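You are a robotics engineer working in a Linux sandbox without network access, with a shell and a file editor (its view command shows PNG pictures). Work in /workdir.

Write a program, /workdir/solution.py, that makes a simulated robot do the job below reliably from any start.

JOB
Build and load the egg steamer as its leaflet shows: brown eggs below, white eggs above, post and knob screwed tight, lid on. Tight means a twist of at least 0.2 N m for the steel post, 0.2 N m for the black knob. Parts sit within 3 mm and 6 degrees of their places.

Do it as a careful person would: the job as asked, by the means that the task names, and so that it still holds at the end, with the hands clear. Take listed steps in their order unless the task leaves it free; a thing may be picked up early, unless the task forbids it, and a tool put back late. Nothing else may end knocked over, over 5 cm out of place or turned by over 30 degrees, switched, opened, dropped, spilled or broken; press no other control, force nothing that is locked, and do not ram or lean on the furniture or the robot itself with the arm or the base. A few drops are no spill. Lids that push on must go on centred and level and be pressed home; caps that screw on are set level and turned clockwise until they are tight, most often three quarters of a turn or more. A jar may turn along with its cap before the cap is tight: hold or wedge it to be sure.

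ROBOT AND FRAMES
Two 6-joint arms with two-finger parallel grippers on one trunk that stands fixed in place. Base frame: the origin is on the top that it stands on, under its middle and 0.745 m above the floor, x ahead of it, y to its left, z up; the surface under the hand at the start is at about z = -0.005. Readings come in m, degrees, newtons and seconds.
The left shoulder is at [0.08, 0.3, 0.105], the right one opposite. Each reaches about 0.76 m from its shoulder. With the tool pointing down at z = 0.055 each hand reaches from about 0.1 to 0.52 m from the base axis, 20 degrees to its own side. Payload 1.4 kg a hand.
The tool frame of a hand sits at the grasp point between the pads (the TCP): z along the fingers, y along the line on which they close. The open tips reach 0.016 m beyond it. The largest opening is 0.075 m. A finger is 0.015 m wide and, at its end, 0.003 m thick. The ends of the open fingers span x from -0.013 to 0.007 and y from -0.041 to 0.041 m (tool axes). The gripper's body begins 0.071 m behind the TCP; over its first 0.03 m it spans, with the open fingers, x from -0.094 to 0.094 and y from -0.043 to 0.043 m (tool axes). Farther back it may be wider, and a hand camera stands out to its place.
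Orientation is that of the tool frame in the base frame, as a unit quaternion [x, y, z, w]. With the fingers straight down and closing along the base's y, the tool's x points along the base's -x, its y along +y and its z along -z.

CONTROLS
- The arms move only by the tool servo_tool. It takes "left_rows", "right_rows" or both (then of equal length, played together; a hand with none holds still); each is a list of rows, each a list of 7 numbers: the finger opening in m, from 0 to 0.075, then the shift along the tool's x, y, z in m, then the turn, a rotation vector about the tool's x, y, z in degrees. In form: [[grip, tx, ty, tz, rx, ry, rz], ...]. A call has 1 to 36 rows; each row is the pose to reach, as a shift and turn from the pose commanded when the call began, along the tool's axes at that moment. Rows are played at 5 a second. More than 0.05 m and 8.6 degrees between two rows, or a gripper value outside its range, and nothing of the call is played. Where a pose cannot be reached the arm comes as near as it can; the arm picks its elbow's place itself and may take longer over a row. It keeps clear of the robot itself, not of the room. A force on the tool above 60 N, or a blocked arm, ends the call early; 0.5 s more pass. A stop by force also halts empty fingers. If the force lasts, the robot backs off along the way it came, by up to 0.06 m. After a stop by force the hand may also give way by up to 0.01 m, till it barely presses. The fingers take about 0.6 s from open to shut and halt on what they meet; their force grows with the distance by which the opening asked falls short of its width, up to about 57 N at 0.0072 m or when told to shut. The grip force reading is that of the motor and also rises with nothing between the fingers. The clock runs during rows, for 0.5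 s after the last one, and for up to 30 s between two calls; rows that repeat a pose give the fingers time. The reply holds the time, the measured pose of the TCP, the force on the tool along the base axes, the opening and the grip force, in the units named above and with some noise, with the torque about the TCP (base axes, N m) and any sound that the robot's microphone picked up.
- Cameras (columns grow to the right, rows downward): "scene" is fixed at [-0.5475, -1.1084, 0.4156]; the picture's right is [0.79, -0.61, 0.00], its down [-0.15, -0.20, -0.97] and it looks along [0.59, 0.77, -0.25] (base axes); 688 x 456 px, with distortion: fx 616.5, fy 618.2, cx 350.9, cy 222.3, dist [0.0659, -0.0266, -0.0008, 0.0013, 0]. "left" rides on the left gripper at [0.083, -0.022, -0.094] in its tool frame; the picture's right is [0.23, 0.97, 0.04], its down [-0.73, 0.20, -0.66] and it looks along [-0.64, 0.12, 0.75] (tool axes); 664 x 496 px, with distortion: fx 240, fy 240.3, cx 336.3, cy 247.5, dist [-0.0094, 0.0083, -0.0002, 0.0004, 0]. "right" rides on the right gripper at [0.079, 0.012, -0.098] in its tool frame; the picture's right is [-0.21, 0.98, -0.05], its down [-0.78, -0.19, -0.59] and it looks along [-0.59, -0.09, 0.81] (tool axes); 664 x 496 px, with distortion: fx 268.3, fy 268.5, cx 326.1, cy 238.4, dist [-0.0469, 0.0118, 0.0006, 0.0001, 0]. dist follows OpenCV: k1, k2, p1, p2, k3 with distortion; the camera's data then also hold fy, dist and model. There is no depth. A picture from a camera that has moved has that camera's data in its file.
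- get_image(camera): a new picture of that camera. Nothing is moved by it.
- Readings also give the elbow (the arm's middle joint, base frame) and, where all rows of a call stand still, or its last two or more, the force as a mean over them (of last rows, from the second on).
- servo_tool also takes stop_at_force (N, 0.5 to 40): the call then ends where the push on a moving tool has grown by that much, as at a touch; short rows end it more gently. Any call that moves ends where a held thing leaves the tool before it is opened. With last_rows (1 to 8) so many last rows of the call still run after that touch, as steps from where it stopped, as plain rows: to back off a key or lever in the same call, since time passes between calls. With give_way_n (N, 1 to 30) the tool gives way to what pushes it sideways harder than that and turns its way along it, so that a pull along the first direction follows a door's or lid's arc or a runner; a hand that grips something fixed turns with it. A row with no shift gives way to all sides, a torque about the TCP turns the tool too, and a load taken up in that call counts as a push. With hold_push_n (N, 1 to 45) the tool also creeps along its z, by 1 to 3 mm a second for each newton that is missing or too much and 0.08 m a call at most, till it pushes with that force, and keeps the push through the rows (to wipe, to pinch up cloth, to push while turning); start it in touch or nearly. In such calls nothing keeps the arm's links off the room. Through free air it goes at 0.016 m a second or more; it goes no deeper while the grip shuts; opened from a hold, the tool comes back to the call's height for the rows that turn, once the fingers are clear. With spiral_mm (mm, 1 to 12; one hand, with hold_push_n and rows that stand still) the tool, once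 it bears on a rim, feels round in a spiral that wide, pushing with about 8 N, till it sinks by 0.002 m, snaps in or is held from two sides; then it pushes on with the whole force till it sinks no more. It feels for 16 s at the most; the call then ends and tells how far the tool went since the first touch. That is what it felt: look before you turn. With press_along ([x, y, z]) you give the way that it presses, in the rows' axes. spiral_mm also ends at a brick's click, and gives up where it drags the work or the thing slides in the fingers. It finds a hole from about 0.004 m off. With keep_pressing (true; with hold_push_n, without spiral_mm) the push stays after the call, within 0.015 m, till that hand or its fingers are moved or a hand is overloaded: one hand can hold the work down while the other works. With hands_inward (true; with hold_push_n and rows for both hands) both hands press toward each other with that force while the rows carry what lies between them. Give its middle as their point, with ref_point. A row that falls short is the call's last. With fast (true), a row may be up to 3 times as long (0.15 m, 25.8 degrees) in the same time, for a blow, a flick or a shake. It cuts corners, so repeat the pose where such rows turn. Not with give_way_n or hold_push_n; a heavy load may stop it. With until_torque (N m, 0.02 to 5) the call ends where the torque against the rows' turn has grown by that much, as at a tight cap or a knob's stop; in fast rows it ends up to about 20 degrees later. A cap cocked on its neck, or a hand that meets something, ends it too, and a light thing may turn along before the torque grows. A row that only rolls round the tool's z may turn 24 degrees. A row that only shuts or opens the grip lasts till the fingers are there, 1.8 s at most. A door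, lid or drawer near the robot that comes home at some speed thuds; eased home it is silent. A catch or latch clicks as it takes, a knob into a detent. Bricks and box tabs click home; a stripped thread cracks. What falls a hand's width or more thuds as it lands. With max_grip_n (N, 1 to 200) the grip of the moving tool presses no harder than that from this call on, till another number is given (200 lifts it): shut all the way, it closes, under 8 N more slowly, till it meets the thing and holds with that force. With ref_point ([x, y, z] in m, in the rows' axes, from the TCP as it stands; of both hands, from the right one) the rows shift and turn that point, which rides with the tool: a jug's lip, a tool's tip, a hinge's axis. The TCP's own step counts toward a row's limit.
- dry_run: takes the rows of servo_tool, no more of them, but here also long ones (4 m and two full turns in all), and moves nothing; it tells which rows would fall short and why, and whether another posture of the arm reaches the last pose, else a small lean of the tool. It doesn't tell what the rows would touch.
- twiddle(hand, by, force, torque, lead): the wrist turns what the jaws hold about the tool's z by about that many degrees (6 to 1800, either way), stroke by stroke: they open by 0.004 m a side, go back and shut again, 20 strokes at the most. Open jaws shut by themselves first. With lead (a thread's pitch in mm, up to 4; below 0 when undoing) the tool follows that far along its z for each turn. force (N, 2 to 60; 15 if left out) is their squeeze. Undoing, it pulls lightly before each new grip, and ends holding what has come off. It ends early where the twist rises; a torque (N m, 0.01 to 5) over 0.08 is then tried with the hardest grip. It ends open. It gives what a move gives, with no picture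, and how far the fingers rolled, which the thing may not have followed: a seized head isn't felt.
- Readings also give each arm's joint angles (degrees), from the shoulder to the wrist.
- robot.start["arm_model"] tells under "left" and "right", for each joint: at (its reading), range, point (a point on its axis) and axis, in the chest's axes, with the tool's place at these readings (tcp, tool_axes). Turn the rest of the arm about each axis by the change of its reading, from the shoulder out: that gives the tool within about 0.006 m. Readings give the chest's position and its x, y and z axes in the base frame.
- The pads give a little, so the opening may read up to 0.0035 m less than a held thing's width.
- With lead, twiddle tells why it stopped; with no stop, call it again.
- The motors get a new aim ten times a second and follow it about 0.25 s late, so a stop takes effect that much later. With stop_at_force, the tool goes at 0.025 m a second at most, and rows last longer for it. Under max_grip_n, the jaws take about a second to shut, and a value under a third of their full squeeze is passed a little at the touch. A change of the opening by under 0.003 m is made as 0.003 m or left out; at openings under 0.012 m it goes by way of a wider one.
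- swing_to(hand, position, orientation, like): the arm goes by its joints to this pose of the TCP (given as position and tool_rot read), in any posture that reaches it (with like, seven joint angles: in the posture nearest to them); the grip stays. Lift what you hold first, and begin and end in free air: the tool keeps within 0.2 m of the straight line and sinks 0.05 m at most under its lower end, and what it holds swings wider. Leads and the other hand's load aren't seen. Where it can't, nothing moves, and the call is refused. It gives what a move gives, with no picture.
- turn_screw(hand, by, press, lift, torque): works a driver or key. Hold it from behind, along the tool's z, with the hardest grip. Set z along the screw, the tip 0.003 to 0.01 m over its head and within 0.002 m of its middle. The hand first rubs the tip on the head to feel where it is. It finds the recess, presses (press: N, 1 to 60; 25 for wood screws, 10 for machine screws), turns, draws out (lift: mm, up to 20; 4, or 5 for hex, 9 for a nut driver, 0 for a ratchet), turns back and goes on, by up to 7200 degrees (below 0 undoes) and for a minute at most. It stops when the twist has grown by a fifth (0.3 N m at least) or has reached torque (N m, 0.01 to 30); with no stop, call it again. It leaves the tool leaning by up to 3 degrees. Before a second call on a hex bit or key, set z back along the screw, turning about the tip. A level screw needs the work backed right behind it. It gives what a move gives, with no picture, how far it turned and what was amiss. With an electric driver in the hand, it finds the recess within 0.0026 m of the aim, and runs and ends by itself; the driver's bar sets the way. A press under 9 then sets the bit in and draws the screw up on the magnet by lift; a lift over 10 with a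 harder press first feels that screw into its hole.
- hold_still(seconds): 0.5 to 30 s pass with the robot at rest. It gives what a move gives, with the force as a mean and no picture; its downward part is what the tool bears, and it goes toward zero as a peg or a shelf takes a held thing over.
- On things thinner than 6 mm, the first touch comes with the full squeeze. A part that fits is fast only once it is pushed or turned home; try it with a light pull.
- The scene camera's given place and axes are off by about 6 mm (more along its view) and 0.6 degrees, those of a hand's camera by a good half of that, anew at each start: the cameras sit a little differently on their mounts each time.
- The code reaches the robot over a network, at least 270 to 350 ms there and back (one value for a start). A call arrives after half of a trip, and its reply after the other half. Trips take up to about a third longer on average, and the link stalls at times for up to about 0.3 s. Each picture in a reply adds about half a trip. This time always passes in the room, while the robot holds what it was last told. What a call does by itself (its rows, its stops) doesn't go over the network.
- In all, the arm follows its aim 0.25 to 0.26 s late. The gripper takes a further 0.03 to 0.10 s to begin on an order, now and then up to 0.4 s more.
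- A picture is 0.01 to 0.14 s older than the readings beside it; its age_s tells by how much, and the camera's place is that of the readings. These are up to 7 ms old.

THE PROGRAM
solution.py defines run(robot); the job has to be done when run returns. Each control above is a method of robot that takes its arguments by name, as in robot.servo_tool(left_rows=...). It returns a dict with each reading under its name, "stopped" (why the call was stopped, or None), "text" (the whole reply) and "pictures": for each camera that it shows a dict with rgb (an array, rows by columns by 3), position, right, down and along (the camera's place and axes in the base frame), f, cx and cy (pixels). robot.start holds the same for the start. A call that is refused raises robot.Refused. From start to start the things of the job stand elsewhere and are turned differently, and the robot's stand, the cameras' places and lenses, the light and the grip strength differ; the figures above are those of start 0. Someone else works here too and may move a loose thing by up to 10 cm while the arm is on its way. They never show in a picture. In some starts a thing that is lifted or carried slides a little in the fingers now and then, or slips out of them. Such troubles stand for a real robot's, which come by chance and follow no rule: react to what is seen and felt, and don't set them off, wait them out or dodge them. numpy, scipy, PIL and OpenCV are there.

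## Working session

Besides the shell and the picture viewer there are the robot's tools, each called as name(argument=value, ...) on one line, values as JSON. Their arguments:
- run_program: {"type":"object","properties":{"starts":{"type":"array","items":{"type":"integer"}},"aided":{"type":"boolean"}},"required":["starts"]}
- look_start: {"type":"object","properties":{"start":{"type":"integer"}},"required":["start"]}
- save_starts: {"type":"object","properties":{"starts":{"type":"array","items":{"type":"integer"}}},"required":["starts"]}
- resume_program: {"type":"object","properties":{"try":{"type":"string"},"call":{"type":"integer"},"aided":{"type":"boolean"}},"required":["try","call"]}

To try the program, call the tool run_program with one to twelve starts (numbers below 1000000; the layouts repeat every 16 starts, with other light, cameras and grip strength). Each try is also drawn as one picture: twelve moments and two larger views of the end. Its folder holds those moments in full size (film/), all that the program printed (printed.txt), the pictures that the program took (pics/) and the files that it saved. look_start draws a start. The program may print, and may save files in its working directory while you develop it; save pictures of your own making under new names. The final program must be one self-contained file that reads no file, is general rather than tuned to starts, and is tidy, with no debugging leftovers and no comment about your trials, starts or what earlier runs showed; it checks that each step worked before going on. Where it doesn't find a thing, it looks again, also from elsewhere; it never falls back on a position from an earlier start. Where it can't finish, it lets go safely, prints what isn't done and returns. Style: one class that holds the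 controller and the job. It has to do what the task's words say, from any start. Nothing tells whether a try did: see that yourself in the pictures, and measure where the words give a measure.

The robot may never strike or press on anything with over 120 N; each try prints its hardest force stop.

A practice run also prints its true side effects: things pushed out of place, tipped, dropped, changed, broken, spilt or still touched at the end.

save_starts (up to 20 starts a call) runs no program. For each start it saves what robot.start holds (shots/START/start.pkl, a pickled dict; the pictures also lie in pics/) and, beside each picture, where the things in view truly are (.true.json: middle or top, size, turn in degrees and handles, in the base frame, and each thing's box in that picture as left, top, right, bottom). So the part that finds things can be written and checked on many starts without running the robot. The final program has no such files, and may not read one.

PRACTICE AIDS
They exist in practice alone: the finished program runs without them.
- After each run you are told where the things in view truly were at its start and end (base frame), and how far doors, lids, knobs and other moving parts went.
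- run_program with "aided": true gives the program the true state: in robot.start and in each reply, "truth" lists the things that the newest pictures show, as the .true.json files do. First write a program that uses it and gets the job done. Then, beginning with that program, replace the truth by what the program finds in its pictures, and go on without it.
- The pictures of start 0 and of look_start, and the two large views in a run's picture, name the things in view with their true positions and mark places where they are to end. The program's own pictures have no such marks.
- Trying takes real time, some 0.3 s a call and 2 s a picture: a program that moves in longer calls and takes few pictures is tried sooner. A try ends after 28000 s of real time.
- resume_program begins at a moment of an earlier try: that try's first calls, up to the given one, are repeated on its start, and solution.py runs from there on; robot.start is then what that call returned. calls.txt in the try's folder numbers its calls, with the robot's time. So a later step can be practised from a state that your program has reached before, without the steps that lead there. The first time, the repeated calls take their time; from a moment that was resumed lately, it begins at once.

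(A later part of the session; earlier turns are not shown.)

```bash
cd /workdir; cat src/i_job*.py src/z_run.py; ls runs/025_start47 runs/025_start50 runs/025_start59; tail -5 runs/025_start47/*.txt | cut -c1-300
```

```text
    # ------------------------------------------------------------ the steps of the leaflet

    def seated(self, name):
        return sorted((thing for thing in self.named(name) if thing.seat), key=lambda thing: self.where(thing)[2, 3])

    def check_seat(self, plan, shift, degrees):
        """Looks whether a thing that was let go sits this near to its seat."""
        thing, seat = plan.thing, self.frame(plan.seat.bearer) @ plan.pose
        T = pose((*seat[:2, 3], self.where(thing)[2, 3]), self.where(thing)[:3, :3])
        self.put(thing, thing.bearer, T, spread((0.5, 0.5, 1.5), 2))
        shown = self.look(plan.hand, *self.steamer(), thing)[-1] or self.recheck(thing)
        off = inverse(self.frame(plan.seat.bearer) @ plan.pose) @ self.where(thing)
        note('SEAT', thing.name, shown, off[:3, 3], tilt(off) / DEG)
        if not shown or np.linalg.norm(off[:3, 3]) > shift or tilt(off) > degrees * DEG:
            raise RuntimeError(f'the {thing.name} does not sit in its place')
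        thing.seat = plan.seat
        self.pin(thing)

    def pin(self, thing):
        """Notes that a seated thing is at its seat, within the play that it has there."""
        seat = self.frame(thing.bearer) @ thing.seat.pose
        heading = bearing((inverse(seat) @ self.where(thing))[:3, 0])
        self.put(thing, thing.bearer, seat @ about(Z, heading), spread((0.3, 0.3, 0.5), (0.2, 0.2, 3)))

    def fit_rack(self, tier):
        lower = self.seated('egg rack')
        heading = bearing((inverse(self.where(self.base)) @ self.where(lower[0]))[:3, 0]) if lower else 30 * DEG
        turns = heading + np.arange(0, 360, 120 if lower else 60) * DEG
        plan = self.fetch('egg rack', [self.seat('rack', self.base, pose(Z * SEAT_HEIGHTS[tier]), turns)])
        self.thread_on(plan, (STUD + 14.5) * self.scale)
        self.glide(plan.hand, self.tool_for(plan, -2), step=5)
        self.release(plan)
        self.check_seat(plan, 2.5, 2.5)

    def start_screw(self, name):
        kind = name.split()[-1]
        plan = self.fetch(name, [self.seat(kind, self.base, pose(Z * SEAT_HEIGHTS[kind]))])
        self.thread_on(plan, STUD * self.scale)
        self.glide(plan.hand, self.tool_for(plan, 1), step=3)
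        note('ONSTUD', (inverse(self.where(self.base) @ plan.pose) @ self.where(plan.thing))[:3, 3])
        self.release(plan)
        self.check_seat(plan, 8, 4)

    def roll(self, hand, tool, axis, start, end, push=0):
        """Swings the tool clockwise about a plumb axis from one angle to another. Gives the torque against it."""
        angles = np.linspace(start, end, 3 + int(abs(end - start) / (13 * DEG)))[1:]
        self.trace(hand, self.joints(hand, swung(tool, axis, -angles)), push)
        return self.reading[hand + '_ft_torque'][2]

    def screw(self, thing, height, snug):
        """Turns a screw stroke by stroke till it is tight or takes no more torque. Gives the torque reached."""
        hand, grasp, span = self.plan_stroke(thing, height * self.scale)
        if hand is None:
            raise RuntimeError(f'neither hand can turn the {thing.name}')
        note('STROKE', hand, span / DEG, tilt(grasp @ FINGERS_DOWN) / DEG)
        self.park(OTHER[hand])
        self.jaws[hand] = self.jaw_gap(thing)
        self.travel(hand, self.joints(hand, raised(self.where(thing) @ grasp, 22)))
        self.look(hand, *self.steamer())
        tool, axis, marks = self.where(thing) @ grasp, self.where(thing)[:3, 3], np.linspace(0, span / 2, 6)
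        self.settle(hand, raised(tool, 6), 1.5)
        idle = np.mean([self.roll(hand, raised(tool, 4), axis, *ends) for ends in zip(marks, marks[1:])])
        note('IDLE', idle)
        angle, torques = marks[-1], []
        for _ in range(int(14 * 360 * DEG / span)):
            self.roll(hand, raised(tool, 4), axis, angle, 0)
            self.settle(hand, tool, 1)
            self.set_jaws(hand, 0)
            if self.opening[hand] < 12:
                raise RuntimeError(f'the {thing.name} is not between the fingers')
            note('SHUT', self.opening[hand], self.reading[hand + '_grip_force'])
            angle, done = 0, False
            while angle < span - DEG and not done:
                start, angle = angle, min(span, angle + (5 if snug else 21) * DEG)
                torques.append(self.roll(hand, tool, axis, start, angle, min(11 + 2.5 * len(torques), 28) if snug else 6) - idle)
                note('ROLL', angle / DEG, torques[-1], self.reading[hand + '_contact_force'], screw_truth(self, thing))
                snug = max(torques[-3:]) > 0.1
                torques = torques if snug else []
                done = sum(np.greater(torques, 1.5 * TIGHT)) > 1 or len(torques) > 13
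            self.let_go(hand, self.jaw_gap(thing))
            note('LETGO', self.tool(hand)[:3, 3] - tool[:3, 3])
            if done:
                self.glide(hand, raised(self.tool(hand), 22))
                return sorted(torques)[-2]
        raise RuntimeError(f'the {thing.name} turns without getting tight')

    def tighten(self, name, *heights):
        """Screws a part home, gripping it at each of these heights till one gives ample torque."""
        thing, torque = self.seated(name)[0], 0
        for height in heights:
            if torque < 1.5 * TIGHT:
                torque = max(torque, self.screw(thing, height, torque > 0))
        note('TIGHT', name, torque)
        if torque < 1.15 * TIGHT:
            raise RuntimeError(f'the {name} took only {torque:.2f} N m')

    def find_holes(self):
        """Finds how the base and the top rack are turned, since they may have gone round with a screw."""
        rack, views = self.seated('egg rack')[-1], self.find_steamer()
        guesses = [(self.where(rack) @ rest, spread(0.3, (0.2, 0.2, 5))) for rest in rest_poses('rack', False)]
        if self.rethink(views, rack, guesses) < SUPPORT['rack']:
            raise RuntimeError("the rack's holes are not to be seen")

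    def load_egg(self, name):
        rack = self.seated('egg rack')[-1]
        holes = [pose(HOLE_CIRCLE * turn(Z * third)[:, 0] + Z * SEAT_HEIGHTS['egg']) for third in np.arange(3) * 120 * DEG]
        seats = [seat for seat in (self.seat('egg', rack, hole) for hole in holes)
                 if all(apart(seat.pose, egg.seat.pose) > 20 for egg in self.seated(name))]
        plan = self.fetch(name, seats)
        self.set_down(plan)
        self.check_seat(plan, 5, 15)

    def level_eggs(self, name):
        """Looks at the top rack's eggs from the sides and sets those anew that lean."""
        rack = self.seated('egg rack')[-1]
        for allowed in (3.5, 4, 4.5, 5, 5.5):
            while len(self.seated(name)) < KIT[name]:
                self.load_egg(name)
            eggs, views = self.seated(name), self.look_about(self.middle(rack) + 18 * Z, 55, 4, low=True)
            for egg in eggs:
                self.put(egg, rack, self.where(egg), spread(0.7, (8, 8, 0.1)))
            sightings = np.sum([[bool(self.sight(view, thing)) for thing in [rack] + eggs] for view in views], 0)
            for egg in itertools.compress(eggs, sightings[1:] < 2):
                self.find_stance(views, egg)
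            note('LEAN', sightings, *['%.1f/%s' % (tilt(self.where(egg)) / DEG, (true_of(self, egg) or '--')[1]) for egg in eggs], show_view(self, views[0]))
            leaning = [egg for egg in eggs if tilt(self.where(egg)) > allowed * DEG]
            if not leaning:
                return
            for egg in leaning:
                egg.seat, egg.studied = None, True
        raise RuntimeError(f'a {name} keeps leaning')

    def fit_glass(self, name):
        kind = name.split()[-1]
        bearer = (self.seated('glass collar') or [self.base])[0]
        plan = self.fetch(name, [self.seat(kind, bearer, pose(Z * SEAT_HEIGHTS[kind]))])
        self.thread_on(plan, SKIRT * self.scale, 7)
        self.release(plan)
        self.check_seat(plan, 2.5, 1.5)

    # ------------------------------------------------------------ the job

    def free_hand(self, hand, keep):
        """Lifts what a hand holds and, unless it is kept, sets it aside. Else looks for what it has lost, and draws it back."""
        thing = self.held(hand)
        if thing:
            seat, T = self.errand.seat, self.where(thing)
            place = self.frame(seat.bearer) @ seat.pose
            if self.grips(hand, thing):
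                if apart(T, place) < 40:
                    self.glide(hand, raised(self.tool(hand), max(0, place[2, 3] + seat.lift - T[2, 3])))
                if not keep:
                    self.errand.seat = self.nearest_stop(self.errand)
                    self.bring_over(self.errand)
                    self.put_aside(self.errand)
                return
            if apart(T, place) < 20:
                self.put(thing, seat.bearer, place, spread(2, 3))
            else:
                self.put(thing, 'table', pose((*T[:2, 3], self.table)), resting_spread(thing.kind, False))
        self.set_jaws(hand, min(75, self.opening[hand] + 12))
        self.travel(hand, self.standoff(hand, self.tool(hand), 50))
        if thing:
            self.relocate(thing)

    def steps(self):
        return [('finding the parts', self.survey),
                ('the lower rack', self.fit_rack, 'lower rack'),
                ('setting the post on its stud', self.start_screw, 'steel post'),
                ('tightening the post', self.tighten, 'steel post', 34, 2),
                ("finding the lower rack's holes", self.find_holes),
                *[('a brown egg', self.load_egg, 'brown egg')] * 3,
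                ('standing the brown eggs upright', self.level_eggs, 'brown egg'),
                ('the collar', self.fit_glass, 'glass collar'),
                ('the upper rack', self.fit_rack, 'upper rack'),
                ('setting the knob on the post', self.start_screw, 'black knob'),
                ('tightening the knob', self.tighten, 'black knob', 12, 7),
                ("finding the upper rack's holes", self.find_holes),
                *[('a white egg', self.load_egg, 'white egg')] * 3,
                ('standing the white eggs upright', self.level_eggs, 'white egg'),
                ('the lid', self.fit_glass, 'glass lid')]

    def attempt(self, step, *arguments):
        """Tries a step till it works, freeing the hands after each mishap. Tells if it did."""
        self.forget_mishaps()
        for mishaps in range(ATTEMPTS):
            try:
                for hand in SIDE if mishaps else ():
                    self.free_hand(hand, keep=mishaps % 3)
                step(*arguments)
                return True
            except (RuntimeError, ValueError, self.robot.Refused) as trouble:
                note('TROUBLE', trouble, '' if isinstance(trouble, RuntimeError) else traceback.format_exc())
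                print(f'Trouble: {trouble}')
        return False

    def stand_clear(self):
        for hand in SIDE:
            self.free_hand(hand, keep=False)
        for hand in SIDE:
            self.park(hand)

    def work(self):
        left = list(itertools.dropwhile(lambda step: self.attempt(*step[1:]), self.steps()))
        if not self.attempt(self.stand_clear):
            left.append(('drawing the hands back',))
        print('Not done: ' + ', '.join(step[0] for step in left) if left else 'The steamer is built and loaded.')


def run(robot):
    EggSteamerJob(robot).work()
runs/025_start47:
notes.txt
pics
printed.txt
solution.py

runs/025_start50:
notes.txt
pics
printed.txt
solution.py

runs/025_start59:
calls.txt
film
film.png
job_01_c41_t87.2.pkl
job_02_c67_t142.4.pkl
notes.txt
ov
pics
printed.txt
solution.py
sttail: option used in invalid context -- 5
```

```bash
cd /workdir; for s in 47 50 53 56 61; do echo == $s; tail -n 4 runs/025_start$s/printed.txt | cut -c1-300; wc -l runs/025_start$s/notes.txt; tail -n 2 runs/025_start$s/notes.txt | cut -c1-200; ls runs/025_start$s/pics | wc -l; done; dmesg 2>/dev/null | tail -n 8 | cut -c1-250
```

```text
== 47
26 runs/025_start47/notes.txt
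40 glass lid 0.79[465  33] 0.19[639 144] 0.01[-141  -96]
40 white egg 0.97[150 345] 0.94[429 192] 0.81[165  27] 0.60[165  33]L 0.55[438 189]L 0.45[147 348]L 0.35[ 447 -501] 0.34[579 111]L 0.32[630 -90]L 0.32[585   0] 0.31[576 -51]L 0.26[579 114]
42
== 50
21 runs/025_start50/notes.txt
37 path 0 164.47 True True
39 path 0 438.91 True True
42
== 53
21 runs/025_start53/notes.txt
37 path 0 164.20 True True
39 path 0 436.50 True True
42
== 56
21 runs/025_start56/notes.txt
37 path 0 163.23 True True
39 path 0 439.02 True True
42
== 61
27 runs/025_start61/notes.txt
40 white egg 1.07[222 165] 1.00[ 435 -129] 0.91[87 42] 0.67[222 171]L 0.49[ 441 -126]L 0.48[84 39]L 0.42[219  90]L 0.40[ 549 -423] 0.35[ 558 -426]L 0.33[ 483 -231] 0.26[ 567 -126]L 0.22[ 564 -126]
40 black knob 0.84[ 129 -585] 0.62[ 129 -585]L 0.42[ 372 -579]L 0.35[ 627 -108] 0.33[ 372 -582] 0.27[ 573 -111]L 0.21[231  15]L 0.13[ 231 -303]
42
```

```bash
cd /workdir; grep -v '^ *sight\|  sight' runs/025_start59/notes.txt | grep -n 'PICK\|STOPPED\|TROUBLE\|path\|ASKED\|gripped\|ADRIFT\|STEP' | cut -c1-260 | tail -n 60
```

```text
77:72 ASKED left [102.22  24.33  13.31] [-0.03 -0.28 -0.96] 83.88 7.59 every row is in reach
79:73 ASKED left [101.85  20.9   13.7 ] [ 0.01  0.06 -1.  ] 83.88 2.85 left hand would fall short: row 16 (row 16: the arm would meet the robot's body; short by 0.004 m and 0.0 degrees; another posture of the arm reaches 
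81:74 ASKED left [101.58  18.35  13.2 ] [ 0.03  0.32 -0.95] 83.88 0.02 left hand would fall short: row 16 (row 16: the arm would meet the robot's body; short by 0.007 m and 0.0 degrees; another posture of the arm reaches 
82:74 PICK steel post right 4.55 lean 90.00 RELAY
83:74 path 0 920.55 True True
84:75 path 0 1445.39 True True
88:78 path 0 179.40 True True
100:88 gripped 18.20 18.86 42.90
104:90 path 0 803.80 True True
123:104 PICK steel post right 0.27 lean 64.00 
124:104 path 0 600.08 True True
129:107 path 0 184.49 True True
140:115 gripped 18.20 18.87 42.10
144:117 path 0 1087.13 True True
150:120 path 0 1927.96 True True
151:122 path 0 788.16 True True
152:124 path 0 385.68 True True
153:126 path 0 548.51 True True
155:128 path 121 2679.30 True False
157:130 STOPPED [ 47.91  32.42  88.74 -18.87   7.61   4.2 ] [-63.13  -2.65 111.12  66.13 -51.19 -83.29]
158:132 TROUBLE the right hand was stopped: row 15 (row 15: the arm would meet the other arm; short by 0.023 m and 3.0 degrees) 
159:133 path 0 140.97 True True
160:134 path 6 727.45 True True
162:135 STOPPED [ 49.21  38.23  68.08  22.99 -41.1  -33.79] [-67.82  -1.23  99.8   81.45 -51.3  -89.93]
164:137 STOPPED [ 49.18  38.55  67.84  24.22 -41.61 -34.21] [-67.82  -1.28  99.85  81.66 -51.3  -89.94]
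165:139 TROUBLE the right hand was stopped: row 1 (row 1: the arm would meet the other arm; short by 0.017 m and 4.0 degrees) 
166:140 path 0 210.17 True True
167:141 path 499 3378.87 False False
168:141 TROUBLE the right arm has no free way 
169:142 path 0 238.73 True True
170:143 path 329 2603.58 True False
172:145 STOPPED [ 36.16  56.18  40.06  87.78 -21.5  -89.45] [ -76.91    7.35   69.56   87.6   -51.9  -103.32]
173:147 TROUBLE the right hand was stopped: row 6 (row 6: the arm would meet the other arm; short by 0.005 m and 1.0 degrees) 
174:148 path 31 237.03 True True
175:149 path 134 3753.42 True False
177:151 STOPPED [ 36.95  45.56  33.59  67.48 -43.43 -26.85] [ -79.54   11.75   57.04   87.96  -52.72 -107.36]
178:152 ADRIFT
179:153 TROUBLE the right hand was stopped: row 1 (row 1: the arm would meet the other arm; short by 0.009 m and 4.0 degrees) 
180:154 path 0 49.34 True True
181:155 path 121 1402.65 True False
183:156 STOPPED [ 35.34  46.59  28.5   58.37 -49.47 -50.96] [ -80.52   13.83   51.86   88.03  -53.61 -108.83]
184:158 TROUBLE the right hand was stopped: row 5 (row 5: the arm would meet the other arm; short by 0.01 m and 1.0 degrees) 
185:159 path 0 3.53 True True
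186:161 path 0 2.50 True True
187:162 path 121 1572.64 True False
189:163 STOPPED [ 35.33  47.69  31.03  88.46 -30.29 -98.77] [ -80.82   13.84   51.87   88.21  -55.41 -109.63]
190:164 ADRIFT
191:165 TROUBLE the right hand was stopped: row 16 (row 16: the arm would meet the other arm; short by 0.015 m and 5.0 degrees) 
192:166 path 0 2.12 True True
193:168 path 0 0.72 True True
194:169 path 499 11759.72 False False
195:169 TROUBLE the right arm has no free way 
196:170 path 0 0.13 True True
197:171 path 499 3531.07 False False
198:171 TROUBLE the right arm has no free way 
199:172 path 0 0.13 True True
200:174 path 0 0.13 True True
201:175 path 121 1479.11 True False
204:177 STOPPED [  38.68   59.87   23.13   85.62  -32.8  -117.83] [ -82.04   13.53   51.25   90.08  -59.22 -110.67]
206:179 TROUBLE the right hand was stopped: row 4 (row 4: the arm would meet the other arm; short by 0.039 m and 4.0 degrees) 
```

```bash
cd /workdir; grep -n '' runs/025_start59/notes.txt | awk -F: '{split($2,a," "); if (a[1]>=115 && a[1]<=131) print}' | cut -c1-220; grep MOVED runs/025_start59/notes.txt; cat dev/devtail.py
```

```text
210:115 gripped 18.20 18.87 42.10
211:116 glide [ 0.56  0.61 -1.15] dq [ 0.02  0.8  -0.83  0.72 -0.1  -0.27] F [-0.3, 0.1, -2.8]
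212:117  sight steel post 0.30 0.84 0.73 1.90
213:117 look right [True]
214:117   est steel post [302.5  -37.75  32.1 ] z0 34.7 tilt 93.8 true ([307.0, -41.0, 32.0], 92, 26.0, [13.0, 50.0])
215:117 path 0 1087.13 True True
216:120  sight steel post 0.30 0.62 0.73 1.03
217:120  sight steel post 2.50 0.73 0.65 0.37
218:120  sight steel post 8 0.70 0.75 0.11
219:120  sight egg rack 0.30 0.30 0.69 2.47
220:120  sight egg rack 2.50 0.30 0.67 6.90
221:120  sight egg rack 8 0.26 0.65 3.27
222:120  sight egg rack 9 0.37 0.60 6.74
223:120 look right [True, None, False]
224:120   est steel post [315.37 221.72 110.84] z0 72.0 tilt 1.4 true ([319.0, 222.0, 117.0], 2, -145.0, [74.0, 160.0])
225:120   est steamer base [317.25 220.41  16.02] z0 -6.2 tilt 0.0 true ([318.0, 220.0, 25.0], 0, -85.0, [-7.0, 57.0])
226:120   est egg rack [317.25 220.41  35.86] z0 30.3 tilt 0.0 true ([317.0, 220.0, 38.0], 0, -86.0, [29.0, 46.0])
227:120 LOST STEAMER
228:120 path 0 1927.96 True True
229:122 path 0 788.16 True True
230:124 path 0 385.68 True True
231:126 path 0 548.51 True True
232:128 rethink steamer base [0.6  0.55]
233:128 path 121 2679.30 True False
234:130 EXTRA servo_tool {'right hand out of reach, approached as far as the arm can': 'row 15 (row 15: the arm would meet the other arm; short by 0.023 m and 3.0 degrees)'}
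235:130 STOPPED [ 47.91  32.42  88.74 -18.87   7.61   4.2 ] [-63.13  -2.65 111.12  66.13 -51.19 -83.29]
103 MOVED steel post [0.302, -0.043, 0.004] [ 3.  2. -1.] 92
177 MOVED glass collar [0.449, -0.007, 0.035] [-7. 24.  0.] 0
179 MOVED glass collar [0.442, 0.016, 0.035] [  2. -24.   0.] 0

# ---- dev only
import pickle,os,time,sys,traceback
np.set_printoptions(precision=2,suppress=True,linewidth=220)
LOG=open('notes.txt','w');CALLS=[0];TRUTH={};JOB=[None]
def note(*a):
    print(CALLS[0],*['%.2f'%x if isinstance(x,(float,np.floating)) else x for x in a],file=LOG,flush=True)
class Spy:
    def __init__(s,r): s.r=r;s.start=r.start;s.Refused=r.Refused
    def __getattr__(s,n):
        def f(**k):
            CALLS[0]+=1
            r=getattr(s.r,n)(**k);s.last=r
            if r.get('truth'):
                H=[t.name for t in JOB[0].things if t.bearer in list(SIDE)] if JOB[0] else []
                if len(r['truth'])==len(TRUTH.get('t',[])) and n!='get_image':
                    for a,b in zip(TRUTH['t'],r['truth']):
                        d=np.subtract(b['centre'],a['centre'])*1000
                        if a['name']==b['name'] and a['name'] not in H and 3.5<np.hypot(*d[:2])<120: note('MOVED',a['name'],a['centre'],d,b.get('tilt'))
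                TRUTH['t']=r['truth']
            extra={a:b for a,b in r.items() if a not in('text','truth','pictures','time_s') and not a.startswith(('left_','right_','chest','left joints','right joints')) and b}
            if extra: note('EXTRA',n,extra)
            return r
        return f
def true_of(job,t):
    c=[o for o in TRUTH.get('t',[]) if o['name']==t.name]
    if not c: return None
    o=min(c,key=lambda o:np.linalg.norm(np.multiply(o['centre'],1000)-job.middle(t)))
    return [round(x*1000,1) for x in o['centre']],o['tilt'],o['yaw'],[round(x*1000,1) for x in o['foot_top_z']]
def screw_truth(job,t):
    a,b=true_of(job,t),true_of(job,job.base)
    return a and b and ('rel',(a[2]-b[2])%360,'z',a[3][0],'base',b[0][:2],b[2])
def tell(job,*ts):
    for t in ts: note('  est',t.name,job.middle(t),'z0 %.1f tilt %.1f'%(job.where(t)[2,3],tilt(job.where(t))/DEG),'true',true_of(job,t))
def save(job,tag):
    d={k:v for k,v in job.__dict__.items() if k not in('robot','clutter_gaps','reading','latest','first_views')};d['first_views']={h:SimpleNamespace(**{k:x for k,x in v.__dict__.items() if k in('camera','focus','centre','lens','free')}) for h,v in job.first_views.items()};d['calls']=CALLS[0]
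    pickle.dump(d,open(f'job_{tag}.pkl','wb'));note('SAVED',tag)
def load(robot,path):
    job=EggSteamerJob.__new__(EggSteamerJob);job.__dict__=pickle.load(open(path,'rb'));job.robot=robot;job.set_clutter(job.clutter);job.take_reading(robot.start);CALLS[0]=job.calls
    return job
def overlay(job,v,k=2,gamma=.8):
    im=cv2.resize((255*(np.asarray(v.picture['rgb'])/255)**gamma).astype(np.uint8),None,fx=k,fy=k,interpolation=cv2.INTER_CUBIC)
    for t in job.things:
        M=inverse(job.camera(v))@job.where(t);L=job.visible_lines(v,t)(M,job.scale)
        for p in project(v,carry(M,L[:,:3]*job.scale)): cv2.circle(im,tuple((((p+.5)*k-.5)*16).astype(int)),18,(0,255,0),-1,cv2.LINE_AA,4)
    return im if v.camera=='scene' else np.ascontiguousarray(im[::-1,::-1])
_view,_look=EggSteamerJob.view,EggSteamerJob.look
LAST=[None]
def view(s,c):
    LAST[0]=v=_view(s,c);JOB[0]=s;v.call=CALLS[0]
    if c in SIDE:
        d=untwist(inverse(tool_at(c,v.q)@s.mount[c])@v.given)
        if np.abs(d[3:]).max()>.25*DEG: note('CREEP',d[:3],d[3:]/DEG)
    if s.things:
        d={k:x for k,x in s.__dict__.items() if k not in('robot','clutter_gaps','reading','clutter','first_views','latest')}
        os.makedirs('st',exist_ok=True);pickle.dump((d,c,getattr(v,'sway',0),TRUTH.get('t')),open('st/%03d.pkl'%CALLS[0],'wb'))
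    return v
def show_view(s,v):
    os.makedirs('ov',exist_ok=True);cv2.imwrite('ov/%03d.jpg'%v.call,overlay(s,v)[...,::-1]);return 'ov %d'%v.call
def look(s,h,*ts,**k):
    r=_look(s,h,*ts,**k);note('look',h,r);tell(s,*ts)
    os.makedirs('ov',exist_ok=True);cv2.imwrite('ov/%03d.jpg'%CALLS[0],overlay(s,LAST[0])[...,::-1])
    return r
EggSteamerJob.view,EggSteamerJob.look=view,look
def run(robot):
    try: experiment(Spy(robot))
    except Exception:
        note(traceback.format_exc());print(traceback.format_exc().splitlines()[-1])
```

```bash
cd /workdir; cat dev/off.py dev/p1.py dev/x4.py; cat dev/sum.sh
```

```text
"offline harness"
import pickle,glob,sys,time,os
for f in sorted(glob.glob('/workdir/src/[a-c]_*.py')): exec(open(f).read())
exec(''.join(open(f).read() for f in sorted(glob.glob('/workdir/src/[d-x]_*.py'))))
if not hasattr(EggSteamerJob,'start_motion'): EggSteamerJob.start_motion=lambda s:None
np.set_printoptions(precision=2,suppress=True,linewidth=200)
def show(ims,cols=2,fn='/workdir/dev/m.png',sc=1):
    h=max(i.shape[0] for i in ims);w=max(i.shape[1] for i in ims);W=np.zeros((h*((len(ims)+cols-1)//cols),w*cols,3),np.uint8)
    for i,im in enumerate(ims): W[i//cols*h:i//cols*h+im.shape[0],i%cols*w:i%cols*w+im.shape[1]]=im
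    cv2.imwrite(fn,cv2.resize(W[...,::-1],None,fx=sc,fy=sc,interpolation=cv2.INTER_AREA))
KIND={'steamer base':'base','egg rack':'rack','glass collar':'collar','glass lid':'lid','brown egg':'egg','white egg':'egg','black knob':'knob','steel post':'post'}
RUNS=sorted([f.split('/')[-2] for f in glob.glob('/workdir/runs/00[789]_*/log.pkl')],key=lambda r:int(r.split('start')[1]))
def replay(run):
    st,log=pickle.load(open(f'/workdir/runs/{run}/log.pkl','rb'))
    rb=SimpleNamespace(start=st);job=EggSteamerJob(rb);V=[];truth={}
    def gen():
        for n,k,r,cmd in log:
            if 'left_position' in r: job.take_reading(r)
            for c in r['pictures']:
                rb.get_image=lambda camera:r
                v=job.view(c);v.truth=r.get('truth') or [];yield v
    return job,gen()
def alltruth(V):
    T=[]
    for v in V[::-1]:
        for o in v.truth:
            if o['name'] in KIND and not any(p['name']==o['name'] and np.hypot(*np.subtract(p['centre'],o['centre'])[:2])<.02 for p in T): T.append(o)
    return T
def overlay(job,v,k=1,things=None,gamma=.8):
    im=cv2.resize((255*(np.asarray(v.picture['rgb'])/255)**gamma).astype(np.uint8),None,fx=k,fy=k,interpolation=cv2.INTER_CUBIC)
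    cs=cv2.findContours(cv2.resize(v.free.astype(np.uint8),None,fx=k,fy=k),cv2.RETR_LIST,cv2.CHAIN_APPROX_NONE)[0];cv2.drawContours(im,cs,-1,(0,90,255),1)
    for t in job.things if things is None else things:
        M=inverse(job.camera(v))@job.where(t);L=job.visible_lines(v,t)(M,job.scale)
        for p in project(v,carry(M,L[:,:3]*job.scale)): cv2.circle(im,tuple((((p+.5)*k-.5)*16).astype(int)),14,(0,255,0),-1,cv2.LINE_AA,4)
    return im if v.camera=='scene' else np.ascontiguousarray(im[::-1,::-1])
VERB=[1]
def note(*a):
    if VERB[0]: print(*['%.2f'%x if isinstance(x,(float,np.floating)) else x for x in a])
def prep(run):
    job,V=replay(run);V=list(V);T=alltruth(V);job.S=[v for v in V if v.camera=='scene'];V=[v for v in V if v.camera!='scene']
    for h in SIDE:
        for w in(75,0): job.sight_fingers([v for v in V if v.camera==h and abs(v.opening-w)<1])
    for v in V: v.free=gripper_mask(v,job.lens_mount(v.camera),v.opening)
    return job,V,T
def cached(s):
    job=EggSteamerJob.__new__(EggSteamerJob);job.__dict__=pickle.load(open(f'/workdir/dev/cache/{s}.pkl','rb'));job.set_clutter(job.clutter)
    for h in SIDE: job.q[h]=posture(h,*PARKED);job.aim[h]=job.q[h]
    return job
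import json
from PIL import Image
def at(run,call):
    "job state just before the picture of this call is used, and the view"
    d,c,sway,truth=pickle.load(open(f'/workdir/runs/{run}/st/%03d.pkl'%call,'rb'))
    j=EggSteamerJob.__new__(EggSteamerJob);j.__dict__=d
    F=sorted(glob.glob(f'/workdir/runs/{run}/pics/*.png'),key=lambda f:int(f.split('/')[-1].split('_')[0]));C=calls(run)
    f=F[C.index(call)-len(C)];assert c in f
    P=json.load(open(f[:-3]+'json'));P['rgb']=np.array(Image.open(f).convert('RGB'));v=make_view(c,P)
    v.q,v.sway,v.opening=j.q[c],sway,j.opening[c];v.free=gripper_mask(v,j.lens_mount(c),v.opening);v.truth=truth;v.call=call
    return j,v
def calls(run): return sorted(int(f.split('/')[-1][:-4]) for f in glob.glob(f'/workdir/runs/{run}/st/*.pkl'))
def why(job,hand,tool,thing,opening=40,lift=22):
    q=job.joints(hand,raised(tool,np.array([0,1.])*lift));p,r=job.body(hand,q,opening);o=[t for t in job.things if t is not thing]
    j=np.minimum(q-JOINT_LOW,JOINT_HIGH-q).min(0).argmin();g=job.robot_gap(hand,q,p,posture(OTHER[hand],*PARKED))-r
    return 'lee %.0f(j%d) things %.0f robot %.0f(b%d) clut %.0f table %.0f'%(leeway(q).min(),j+1,(job.gap_to(o,p)-r).min(),g.min(),g.min(0).argmin()-len(r),(job.clutter_gap(p)-r).min(),(p[...,2]-job.table-r).min()),leeway(q).min()
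from off import *
VERB[0]=0
import off
if os.environ.get('PK'): off.PARKED=eval(os.environ['PK']);print(posture('right',*off.PARKED)/DEG)
class Got(Exception): pass
for s in sys.argv[1:]:
    job=cached(s);job.forget_mishaps();job.hindrance=lambda *a:0;k=job.scale;job.base=base=job.named('steamer base')[0];t0=time.time();out=[]
    for t in job.things: t.seat=None;t.doubts=0;t.hold=HOLDS.get(t.kind);t.studied=True
    def fetch(name,seats):
        for _ in range(4):
            loose=[t for t in job.named(name) if not t.seat];pl=job.choose(loose,seats);t=pl.thing
            if not np.isfinite(pl.cost):
                out.append('%s--%s'%(t.kind[0],[len(job.grasps(h,t,job.where(t),20)) for h in SIDE]));T=job.frame(pl.seat.bearer)@pl.seat.pose
            else:
                out.append('%s%s%d/%.0f%s'%(t.kind[0],pl.hand[0].upper(),tilt(pl.grasp@FINGERS_DOWN)/DEG+.5,pl.cost,'' if pl.seat.final else '>T' if pl.seat.bearer=='table' else '>%d'%(tilt(pl.seat.pose)/DEG+.5)))
                t.hold=pl.hold;T=job.placing(pl.hand,t,pl.grasp,pl.seat)[1]
            job.put(t,pl.seat.bearer,T,spread(.1,.1))
            if pl.seat.final: break
        t.seat=pl.seat;raise Got
    job.fetch=fetch
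    for name,f,*a in job.steps()[1:]:
        if 'holes' in name or 'upright' in name: continue
        if 'tighten' in name:
            for h in a[1:]:
                hand,g,span=job.plan_stroke(job.seated(a[0])[0],h*k);out.append('(%s%d)'%((hand or '-')[0],span/DEG))
            continue
        for _ in range(1):
            try: f(*a)
            except Got: pass
    print('%2s'%s,' '.join(out),'%.0fs'%(time.time()-t0),flush=True)
def experiment(robot):
    import glob
    if robot.start['time_s']>1:
        c=[f for f in glob.glob('/workdir/runs/*/job_*_t%.1f.pkl'%robot.start['time_s'])]
        job=load(robot,sorted(c)[-1])
    else:
        job=EggSteamerJob(robot);job.done=0
    def keep():
        job.command('hold_still',seconds=.5)
        save(job,'%02d_c%d_t%.1f'%(job.done,CALLS[0],job.reading['time_s']))
    for name,f,*a in job.steps()[job.done:]:
        note('STEP',name,job.reading['time_s'],time.strftime('%X'))
        if not job.attempt(f,*a): print('FAILED',name);break
        job.done+=1;keep()
    job.attempt(job.stand_clear)
ATTEMPTS=5
#!/bin/bash
# sum.sh pattern runs...
p=$1; shift
for r in "$@"; do echo "== $r"; grep -E "^[0-9]+ +($p)" /workdir/runs/$r/notes.txt | cut -c1-${W:-150}; done
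```

View /workdir/runs/025_start59/ov/120.jpg

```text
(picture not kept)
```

```bash
cd /workdir; cat src/a_geo.py; sed -n 1,110p src/d_state.py
```

```text
"""Builds and loads the egg steamer. Lengths are in mm and angles in radians unless named otherwise."""
import itertools
import re
from types import SimpleNamespace

import cv2
import numpy as np
from scipy import ndimage
from scipy.optimize import linear_sum_assignment
from scipy.spatial.transform import Rotation

DEG = np.pi / 180
X, Y, Z = np.eye(3)
SIDE = {'left': 1, 'right': -1}
OTHER = {'left': 'right', 'right': 'left'}


# ---------------------------------------------------------------- poses and arm geometry

def unit(v):
    return v / (np.linalg.norm(v, axis=-1, keepdims=True) + 1e-12)


def turn(vector):
    return cv2.Rodrigues(np.asarray(vector, float))[0]


def pose(place=(0, 0, 0), axes=np.eye(3)):
    T = np.zeros(np.shape(place)[:-1] + (4, 4))
    T[..., :3, :3], T[..., :3, 3], T[..., 3, 3] = axes, place, 1
    return T


def about(axis, angles):
    """Poses that turn about an axis through the origin."""
    x, y, z = axis
    K, angles = np.array([[0, -z, y, 0], [z, 0, -x, 0], [-y, x, 0, 0], [0] * 4]), np.asarray(angles)[..., None, None]
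    return np.eye(4) + np.sin(angles) * K + (1 - np.cos(angles)) * (K @ K)


def inverse(T):
    return np.linalg.inv(T)


def swung(T, place, angles):
    """A pose turned about the plumb line through a place."""
    return pose(place) @ about(Z, angles) @ pose(-place) @ T


def raised(T, heights):
    return pose(np.multiply.outer(heights, Z)) @ T


def twist(v):
    return pose(v[:3], turn(v[3:6]))


def untwist(T):
    return np.r_[T[:3, 3], Rotation.from_matrix(T[:3, :3]).as_rotvec()]


def carry(T, points):
    return points @ np.swapaxes(T[..., :3, :3], -1, -2) + (T[..., None, :3, 3] if points.ndim > 1 else T[..., :3, 3])


def bearing(v):
    return np.arctan2(v[..., 1], v[..., 0])


def level(v):
    """Length of a vector's level part."""
    return np.hypot(v[..., 0], v[..., 1])


def wrap(angle, period=2 * np.pi):
    return (angle + period / 2) % period - period / 2


def tilt(T):
    return np.arccos(np.clip(T[2, 2], -1, 1))


def apart(A, B):
    return level(A[:3, 3] - B[:3, 3])


SHOULDER = {hand: np.array([60., 300 * side, 105]) for hand, side in SIDE.items()}
LINKS = SHOULDER_LINK, UPPER_ARM, FOREARM, WRIST_LINK = 20, 264, 252.2, 74
ELBOW_BEND = 13.77 * DEG
WRIST_TO_TOOL = np.array([44, 0, 166.3])
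JOINT_LOW = np.array([-147.8, -87.8, 20, -87.8, -87.8, -117.8]) * DEG
JOINT_HIGH = np.array([147.8, 117.8, 175, 87.8, 87.8, 117.8]) * DEG
FINGERS_DOWN = pose(axes=np.diag([-1., 1, -1]))


def arm_points(hand, q):
    """Shoulder, elbow and the two wrist joints."""
    slopes = np.cumsum(q[..., :4] * [0, 1, 1, 1], -1) + [np.pi / 2, 0, -ELBOW_BEND, 0]
    out, up = np.cumsum(LINKS * np.sin(slopes), -1), np.cumsum(LINKS * np.cos(slopes), -1)
    return SHOULDER[hand] + np.stack([out * np.cos(q[..., :1]), out * np.sin(q[..., :1]), up], -1)


def tool_at(hand, q):
    wrist = about(Z, q[..., 0]) @ about(Y, q[..., 1:4].sum(-1)) @ about(X, q[..., 4]) @ about(Z, q[..., 5])
    return pose(arm_points(hand, q)[..., 3, :] + carry(wrist, WRIST_TO_TOOL), wrist[..., :3, :3])


def joints_for(hand, T):
    """Elbow-up joint angles for a tool pose; beyond the reach the elbow comes out straight."""
    wrist = carry(T, -WRIST_TO_TOOL) - SHOULDER[hand]
    M = about(Z, -bearing(wrist)) @ T
    slope = np.arctan2(M[..., 0, 2], M[..., 2, 2]) % (2 * np.pi)
    out, up = level(wrist) - SHOULDER_LINK - WRIST_LINK * np.sin(slope), wrist[..., 2] - WRIST_LINK * np.cos(slope)
    bend = np.arccos(np.clip((out ** 2 + up ** 2 - UPPER_ARM ** 2 - FOREARM ** 2) / (2 * UPPER_ARM * FOREARM), -1, 1))
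    lift = np.arctan2(out, up) - np.arctan2(FOREARM * np.sin(bend), UPPER_ARM + FOREARM * np.cos(bend))
    return np.stack([bearing(wrist), lift, bend + ELBOW_BEND, slope - lift - bend - ELBOW_BEND,
                     -np.arcsin(np.clip(M[..., 1, 2], -1, 1)), np.arctan2(M[..., 1, 0], M[..., 1, 1])], -1)


def leeway(q):
    """Degrees left to the nearest joint limit."""
    return np.minimum(q - JOINT_LOW, JOINT_HIGH - q).min(-1) / DEG


def posture(hand, inward, reach, height, yaw, lean):
    """Joint angles from polar figures about the shoulder, with the angles in degrees."""
    way, place = -SIDE[hand] * DEG, np.stack([reach, 0 * reach, height], -1)
    return joints_for(hand, pose(SHOULDER[hand] * [1, 1, 0]) @ about(Z, inward * way) @ pose(place)
                      @ about(Z, yaw * way) @ about(Y, -lean * DEG) @ FINGERS_DOWN)


# ---------------------------------------------------------------- the controller and the job

def spread(shift, degrees):
    """Covariance of a pose from its standard deviations."""
    return np.diag(np.r_[np.ones(3) * shift, np.ones(3) * degrees * DEG] ** 2)


def flex(hand, q):
    """How far the joints give under the hand's weight without their motors noticing."""
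    levers = carry(tool_at(hand, q), np.array([-30, 0, -90]))[..., None, :] - arm_points(hand, q)
    out, aside, _ = np.moveaxis(levers @ about(Z, q[..., 0])[..., :3, :3], (-1, -2), (0, 1))
    return np.stack([0 * out[0], 1.05 * out[0], -0.3 * out[1], 2.45 * out[2],
                     -3 * aside[3] * np.cos(q[..., 1:4].sum(-1)), 0 * out[0]], -1) * DEG / 500


def jacobian(hand, q):
    """Shift and turn of the tool, in the base's axes, for each joint."""
    T = tool_at(hand, q)
    return np.kron(np.eye(2), T[:3, :3]) @ np.array([untwist(inverse(T) @ tool_at(hand, q + step)) * 1e6
                                                     for step in np.eye(6) * 1e-6]).T


def arm_doubt(hand):
    """Covariance of the stand's pose and the joints' zeros, which together leave the tool about right at home."""
    mix = np.eye(12)
    mix[:3, 6:] = -jacobian(hand, HOME)[:3]
    return mix @ np.diag(np.r_[2, 2, 2, np.array([0.4, 0.4, 0.2, 0.6, 0.3, 0.3, 2.8, 2.2, 2.6]) * DEG] ** 2) @ mix.T


HOME = np.array([0, 25, 75, 80, 0, 0]) * DEG
SWAY = np.array([0.14, 0.09, 0.07, 0.12, 0.1, 0.1]) * DEG
SLIDE_IN_HAND = spread((4, 0.8, 4), 4)
KEPT_VIEWS = 20
REACHES = (12, 8, 8, 5, 5, 3, 3, 2, 1.5, 1.5)


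class EggSteamerJob:
    """Keeps one Kalman estimate of the arms' errors and the parts' poses, and works from it."""

    def __init__(self, robot):
        self.robot = robot
        self.reading, self.q, self.opening = {}, {}, {}
        self.take_reading(robot.start)
        self.value, self.covariance = {}, np.zeros((0, 0))
        self.add_unknown('table', [-5.], [[5. ** 2]])
        self.add_unknown('scale', [1.04], [[0.06 ** 2]])
        self.add_unknown('scene', np.zeros(6), spread((6, 6, 12), 0.6))
        self.mount, self.sways, self.serial = {}, {}, itertools.count()
        self.first_views = {hand: make_view(hand, robot.start['pictures'][hand]) for hand in SIDE}
        for hand in SIDE:
            self.mount[hand] = inverse(tool_at(hand, self.q[hand])) @ self.first_views[hand].given
            self.add_unknown((hand, 'mount'), np.zeros(6), spread((2.2, 2.2, 5), 0.35))
            self.add_unknown((hand, 'arm'), np.r_[-1, 0, -2.8, 0, -0.9 * DEG, np.zeros(7)], arm_doubt(hand))
            self.sways[hand] = [(next(self.serial), self.q[hand])]
            self.add_unknown(self.sways[hand][0][0], np.zeros(6), np.diag(SWAY ** 2))
        self.things, self.base, self.errand, self.latest, self.search_spots = [], None, None, None, SEARCH_SPOTS
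        self.start_motion()

    def take_reading(self, reply):
        self.reading = reply
        for hand, side in SIDE.items():
            a = reply[hand + '_joint angles']
            axes = tool_at(hand, np.array([-side * a[0], a[1], a[3], a[4], side * (90 - a[5]), -side * a[6]]) * DEG)[:3, :3]
            self.q[hand] = joints_for(hand, pose(np.multiply(reply[hand + '_position'], 1000), axes))
            self.opening[hand] = 1000 * reply[hand + '_gripper_width']

    # ------------------------------------------------------------ the estimate

    @property
    def scale(self):
        return self.value['scale'][0]

    @property
    def table(self):
        return self.value['table'][0]

    def slots(self, *names):
        ends = dict(zip(self.value, np.cumsum([len(v) for v in self.value.values()])))
        return np.concatenate([np.arange(ends[name] - len(self.value[name]), ends[name]) for name in names])

    def drop_unknown(self, name):
        if name in self.value:
            gone = self.slots(name)
            self.covariance = np.delete(np.delete(self.covariance, gone, 0), gone, 1)
            del self.value[name]

    def add_unknown(self, name, value, covariance):
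        self.drop_unknown(name)
        self.value[name] = np.array(value, float)
        self.covariance = np.pad(self.covariance, (0, len(value)))
        self.loosen(name, covariance)

    def loosen(self, name, covariance):
        self.covariance[np.ix_(self.slots(name), self.slots(name))] += covariance

    def snapshot(self):
        return {name: value.copy() for name, value in self.value.items()}, self.covariance.copy()

    def kept_sway(self, hand, q):
        """The share of the joints' latest play and flex that still holds in another posture."""
        way = np.linalg.norm(q - self.sways[hand][-1][1], axis=-1, keepdims=True)
        return np.exp(-way / (25 * DEG))

    def renew_sway(self, hand):
        old, new, kept = self.sways[hand][-1][0], next(self.serial), self.kept_sway(hand, self.q[hand])
        if kept > 0.99:
            return
        self.add_unknown(new, kept * self.value[old], np.zeros((6, 6)))
```

```bash
cd /workdir; sed -n 110,280p src/d_state.py; cat dev/g4.py
```

```text
        self.add_unknown(new, kept * self.value[old], np.zeros((6, 6)))
        self.covariance[self.slots(new)] = kept * self.covariance[self.slots(old)]
        self.covariance[:, self.slots(new)] = kept * self.covariance[:, self.slots(old)]
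        self.loosen(new, (1 - kept ** 2) * np.diag(SWAY ** 2))
        self.loosen((hand, 'arm'), (1 - kept) * np.diag(np.r_[[0.1] * 3, [0.015 * DEG] * 9] ** 2))
        self.sways[hand].append((new, self.q[hand]))
        if len(self.sways[hand]) > KEPT_VIEWS:
            self.drop_unknown(self.sways[hand].pop(0)[0])

    def tool(self, hand, q=None, sway=None):
        """Where the tool truly is at these joint readings."""
        q = self.q[hand] if q is None else q
        if sway is None:
            sway = self.kept_sway(hand, q) * self.value[self.sways[hand][-1][0]]
        return self.stand(hand) @ tool_at(hand, q + self.value[hand, 'arm'][6:] + sway + flex(hand, q))

    def stand(self, hand):
        return pose(SHOULDER[hand]) @ twist(self.value[hand, 'arm']) @ pose(-SHOULDER[hand])

    def joints(self, hand, T):
        """The joint readings at which the tool truly is at this pose."""
        q = joints_for(hand, inverse(self.stand(hand)) @ T) - self.value[hand, 'arm'][6:]
        q -= flex(hand, q)
        return q - self.kept_sway(hand, q) * self.value[self.sways[hand][-1][0]]

    def camera(self, view):
        if view.camera == 'scene':
            return view.given @ twist(self.value['scene'])
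        return self.tool(view.camera, view.q, self.value[view.sway]) @ self.lens_mount(view.camera)

    def lens_mount(self, hand):
        return self.mount[hand] @ twist(self.value[hand, 'mount'])

    def frame(self, bearer):
        if bearer == 'table':
            return pose(Z * self.table)
        return self.tool(bearer) if isinstance(bearer, str) else self.where(bearer)

    def where(self, thing):
        change = self.value[thing.key]
        return self.frame(thing.bearer) @ pose(thing.pose[:3, 3] + change[:3], turn(change[3:]) @ thing.pose[:3, :3])

    def put(self, thing, bearer, T, covariance, pivot=None):
        """Notes that a thing is at pose T and goes with the table, a hand or another thing."""
        thing.bearer, thing.pose = bearer, inverse(self.frame(bearer)) @ T
        lever = np.eye(6)
        if pivot is not None:
            lever[:3, 3:] = np.cross(np.eye(3), thing.pose[:3, 3] - pivot).T
        self.add_unknown(thing.key, np.zeros(6), lever @ covariance @ lever.T)

    def unknowns_of(self, bearer):
        if bearer == 'table':
            return ['table']
        if isinstance(bearer, str):
            return [(bearer, 'arm'), self.sways[bearer][-1][0]]
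        return [bearer.key] + self.unknowns_of(bearer.bearer)

    def linearise(self, model, names):
        """A model's pose and scale, and their slopes by the whole estimate."""
        M, scale = model()
        back, slopes = inverse(M), np.zeros((7, len(self.covariance)))
        for name in set(names):
            for i, slot in enumerate(self.slots(name)):
                self.value[name][i] += 1e-5
                moved, grown = model()
                self.value[name][i] -= 1e-5
                D = back @ moved
                slopes[:, slot] = np.array([*D[:3, 3], D[2, 1], D[0, 2], D[1, 0], grown - scale]) * 1e5
        return M, scale, slopes

    def learn(self, model, names, fit, floor):
        """Iterated Kalman step with an outline fit; the floor is what the fit itself may be off by."""
        values, vectors = np.linalg.eigh(fit.information)
        root = (vectors * np.sqrt(np.maximum(values, 1e-9))).T
        wanted, noise = np.linalg.solve(root.T, fit.pull), np.eye(7) + root @ floor @ root.T
        start = np.concatenate(list(self.value.values()))
        change, cuts = np.zeros(len(start)), np.cumsum([len(v) for v in self.value.values()])[:-1]
        for _ in range(3):
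            M, scale, slopes = self.linearise(model, names)
            H = root @ slopes
            miss = wanted - root @ np.r_[untwist(inverse(fit.pose) @ M), scale - fit.scale] + H @ change
            gain = np.linalg.solve(H @ self.covariance @ H.T + noise, H @ self.covariance).T
            step, change = gain @ miss - change, gain @ miss
            self.value = dict(zip(self.value, np.split(start + change, cuts)))
            if np.abs(slopes @ step)[3:6].max() < 0.5 * DEG:
                break
        self.covariance -= gain @ (H @ self.covariance)
        self.covariance = (self.covariance + self.covariance.T) / 2

    # ------------------------------------------------------------ seeing

    def view(self, camera):
        view = make_view(camera, self.robot.get_image(camera=camera)['pictures'][camera])
        for hand in SIDE:
            self.renew_sway(hand)
        if camera in SIDE:
            view.q, view.sway, view.opening = self.q[camera], self.sways[camera][-1][0], self.opening[camera]
            view.free = gripper_mask(view, self.lens_mount(camera), view.opening)
        return view

    def sight_fingers(self, views):
        """Finds how a camera sits on its hand from the fingers in pictures that share one opening."""
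        hand, lines = views[0].camera, finger_outline(views[0].camera, views[0].opening)
        view = make_view(hand, dict(views[0].picture, rgb=np.mean([v.picture['rgb'] for v in views], 0)))

        def model():
            return inverse(self.lens_mount(hand)), 1.0

        floor = np.diag(np.r_[[0.15] * 3, [0.1 * DEG] * 3, 1e-4] ** 2)
        M, scale, slopes = self.linearise(model, [(hand, 'mount')])
        fit = fit_outline(view, M, scale, lambda N, _: lines[in_picture(view, project(view, carry(N, lines[:, :3])))],
                          slopes @ self.covariance @ slopes.T + floor, (24, 16, 12, 8, 5, 3, 2, 1.5))
        if fit and fit.support > 0.5:
            self.learn(model, [(hand, 'mount')], fit, floor)

    def visible_lines(self, view, thing):
        """A function that gives the thing's unhidden outline for a pose in the camera's frame."""
        camera, here = self.camera(view), self.where(thing)
        sight = unit(here[:3, 3] - camera[:3, 3])
        screens = []
        for other in self.things:
            there = self.where(other)
            if other is not thing and np.linalg.norm(np.cross(there[:3, 3] - camera[:3, 3], sight)) < 190:
                screens.append((inverse(there) @ camera, SHAPES[other.kind]['solids']))

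        def visible(M, scale):
            lines = outline(thing.kind, inverse(M)[:3, 3] / scale)
            points = carry(M, lines[:, :3] * scale)
            shown = in_picture(view, project(view, points)) & (points[:, 2] > 20)
            for into, solids in screens:
                shown &= ~hidden(carry(into, points) / scale, into[:3, 3] / scale, solids, -1)
            visible.share = shown.mean()
            return lines[shown]

        return visible

    def measure(self, view, thing, start=None, widely=False):
        """Fits a thing's outline in a picture, near where it is thought to be."""
        def model():
            return inverse(self.camera(view)) @ self.where(thing), self.scale

        hand = view.camera
        names = ['scale'] + self.unknowns_of(thing)
        names += [(hand, 'arm'), (hand, 'mount'), view.sway] if hand in SIDE else ['scene']
        visible = self.visible_lines(view, thing)
        lines = visible(*model())
        if len(lines) < 12:
            return None
        M, scale, slopes = self.linearise(model, names)
        blur = np.linalg.norm(M[:3, 3]) / view.focus[0]
        size = np.linalg.norm(np.ptp(lines[:, :3], axis=0)) / 2
        floor = np.diag(np.r_[[0.3 * blur] * 3, [0.4 * blur / size] * 3, 0.4 * blur / size] ** 2)
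        prior = slopes @ self.covariance @ slopes.T + floor
        rows = edge_gaps(view, M, scale, lines, 1)[2]
        doubt = 2.5 * np.sqrt(((rows @ prior) * rows).sum(1).max())
        starts = [(start, doubt + 3 if start is None else 6)]
        if thing.kind == 'post' and doubt * blur > 2:
            across = unit(np.cross(inverse(M)[:3, 3], Z))
            starts += [(M @ pose(across * shift), 4) for shift in (-6, -3, 0, 3, 6)]
        if widely:
            variances, ways = np.linalg.eigh(prior[:3, :3])
            starts += [(M @ pose(ways[:, 1:] @ (np.sqrt(variances[1:]) * spot)), 10)
                       for radius in (0.8, 1.8) for spot in ring(radius, 0, 8)[:, :2]]
        fits = [fit_outline(view, M, scale, visible, prior, [r for r in REACHES if r < widest], start)
                for start, widest in starts]
        fit = max(filter(None, fits), key=lambda fit: fit.support - 0.01 * fit.strain, default=None)
        if fit:
            fit.share, fit.blur = visible.share, blur
            fit.accept = lambda: self.learn(model, names, fit, floor)
        return fit
from off import *
for run,call,f in (('023_start47',69,lambda j:[j.base]+[t for t in j.things if t.bearer is j.base]),('023_start57',318,lambda j:[j.held('left')]),('023_start57',321,lambda j:[j.held('left')])):
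    j,v=at(run,call)
    for t in f(j):
        t0=time.time();print(j.sight(v,t),j.middle(t),tilt(j.where(t))/DEG,time.time()-t0)
```

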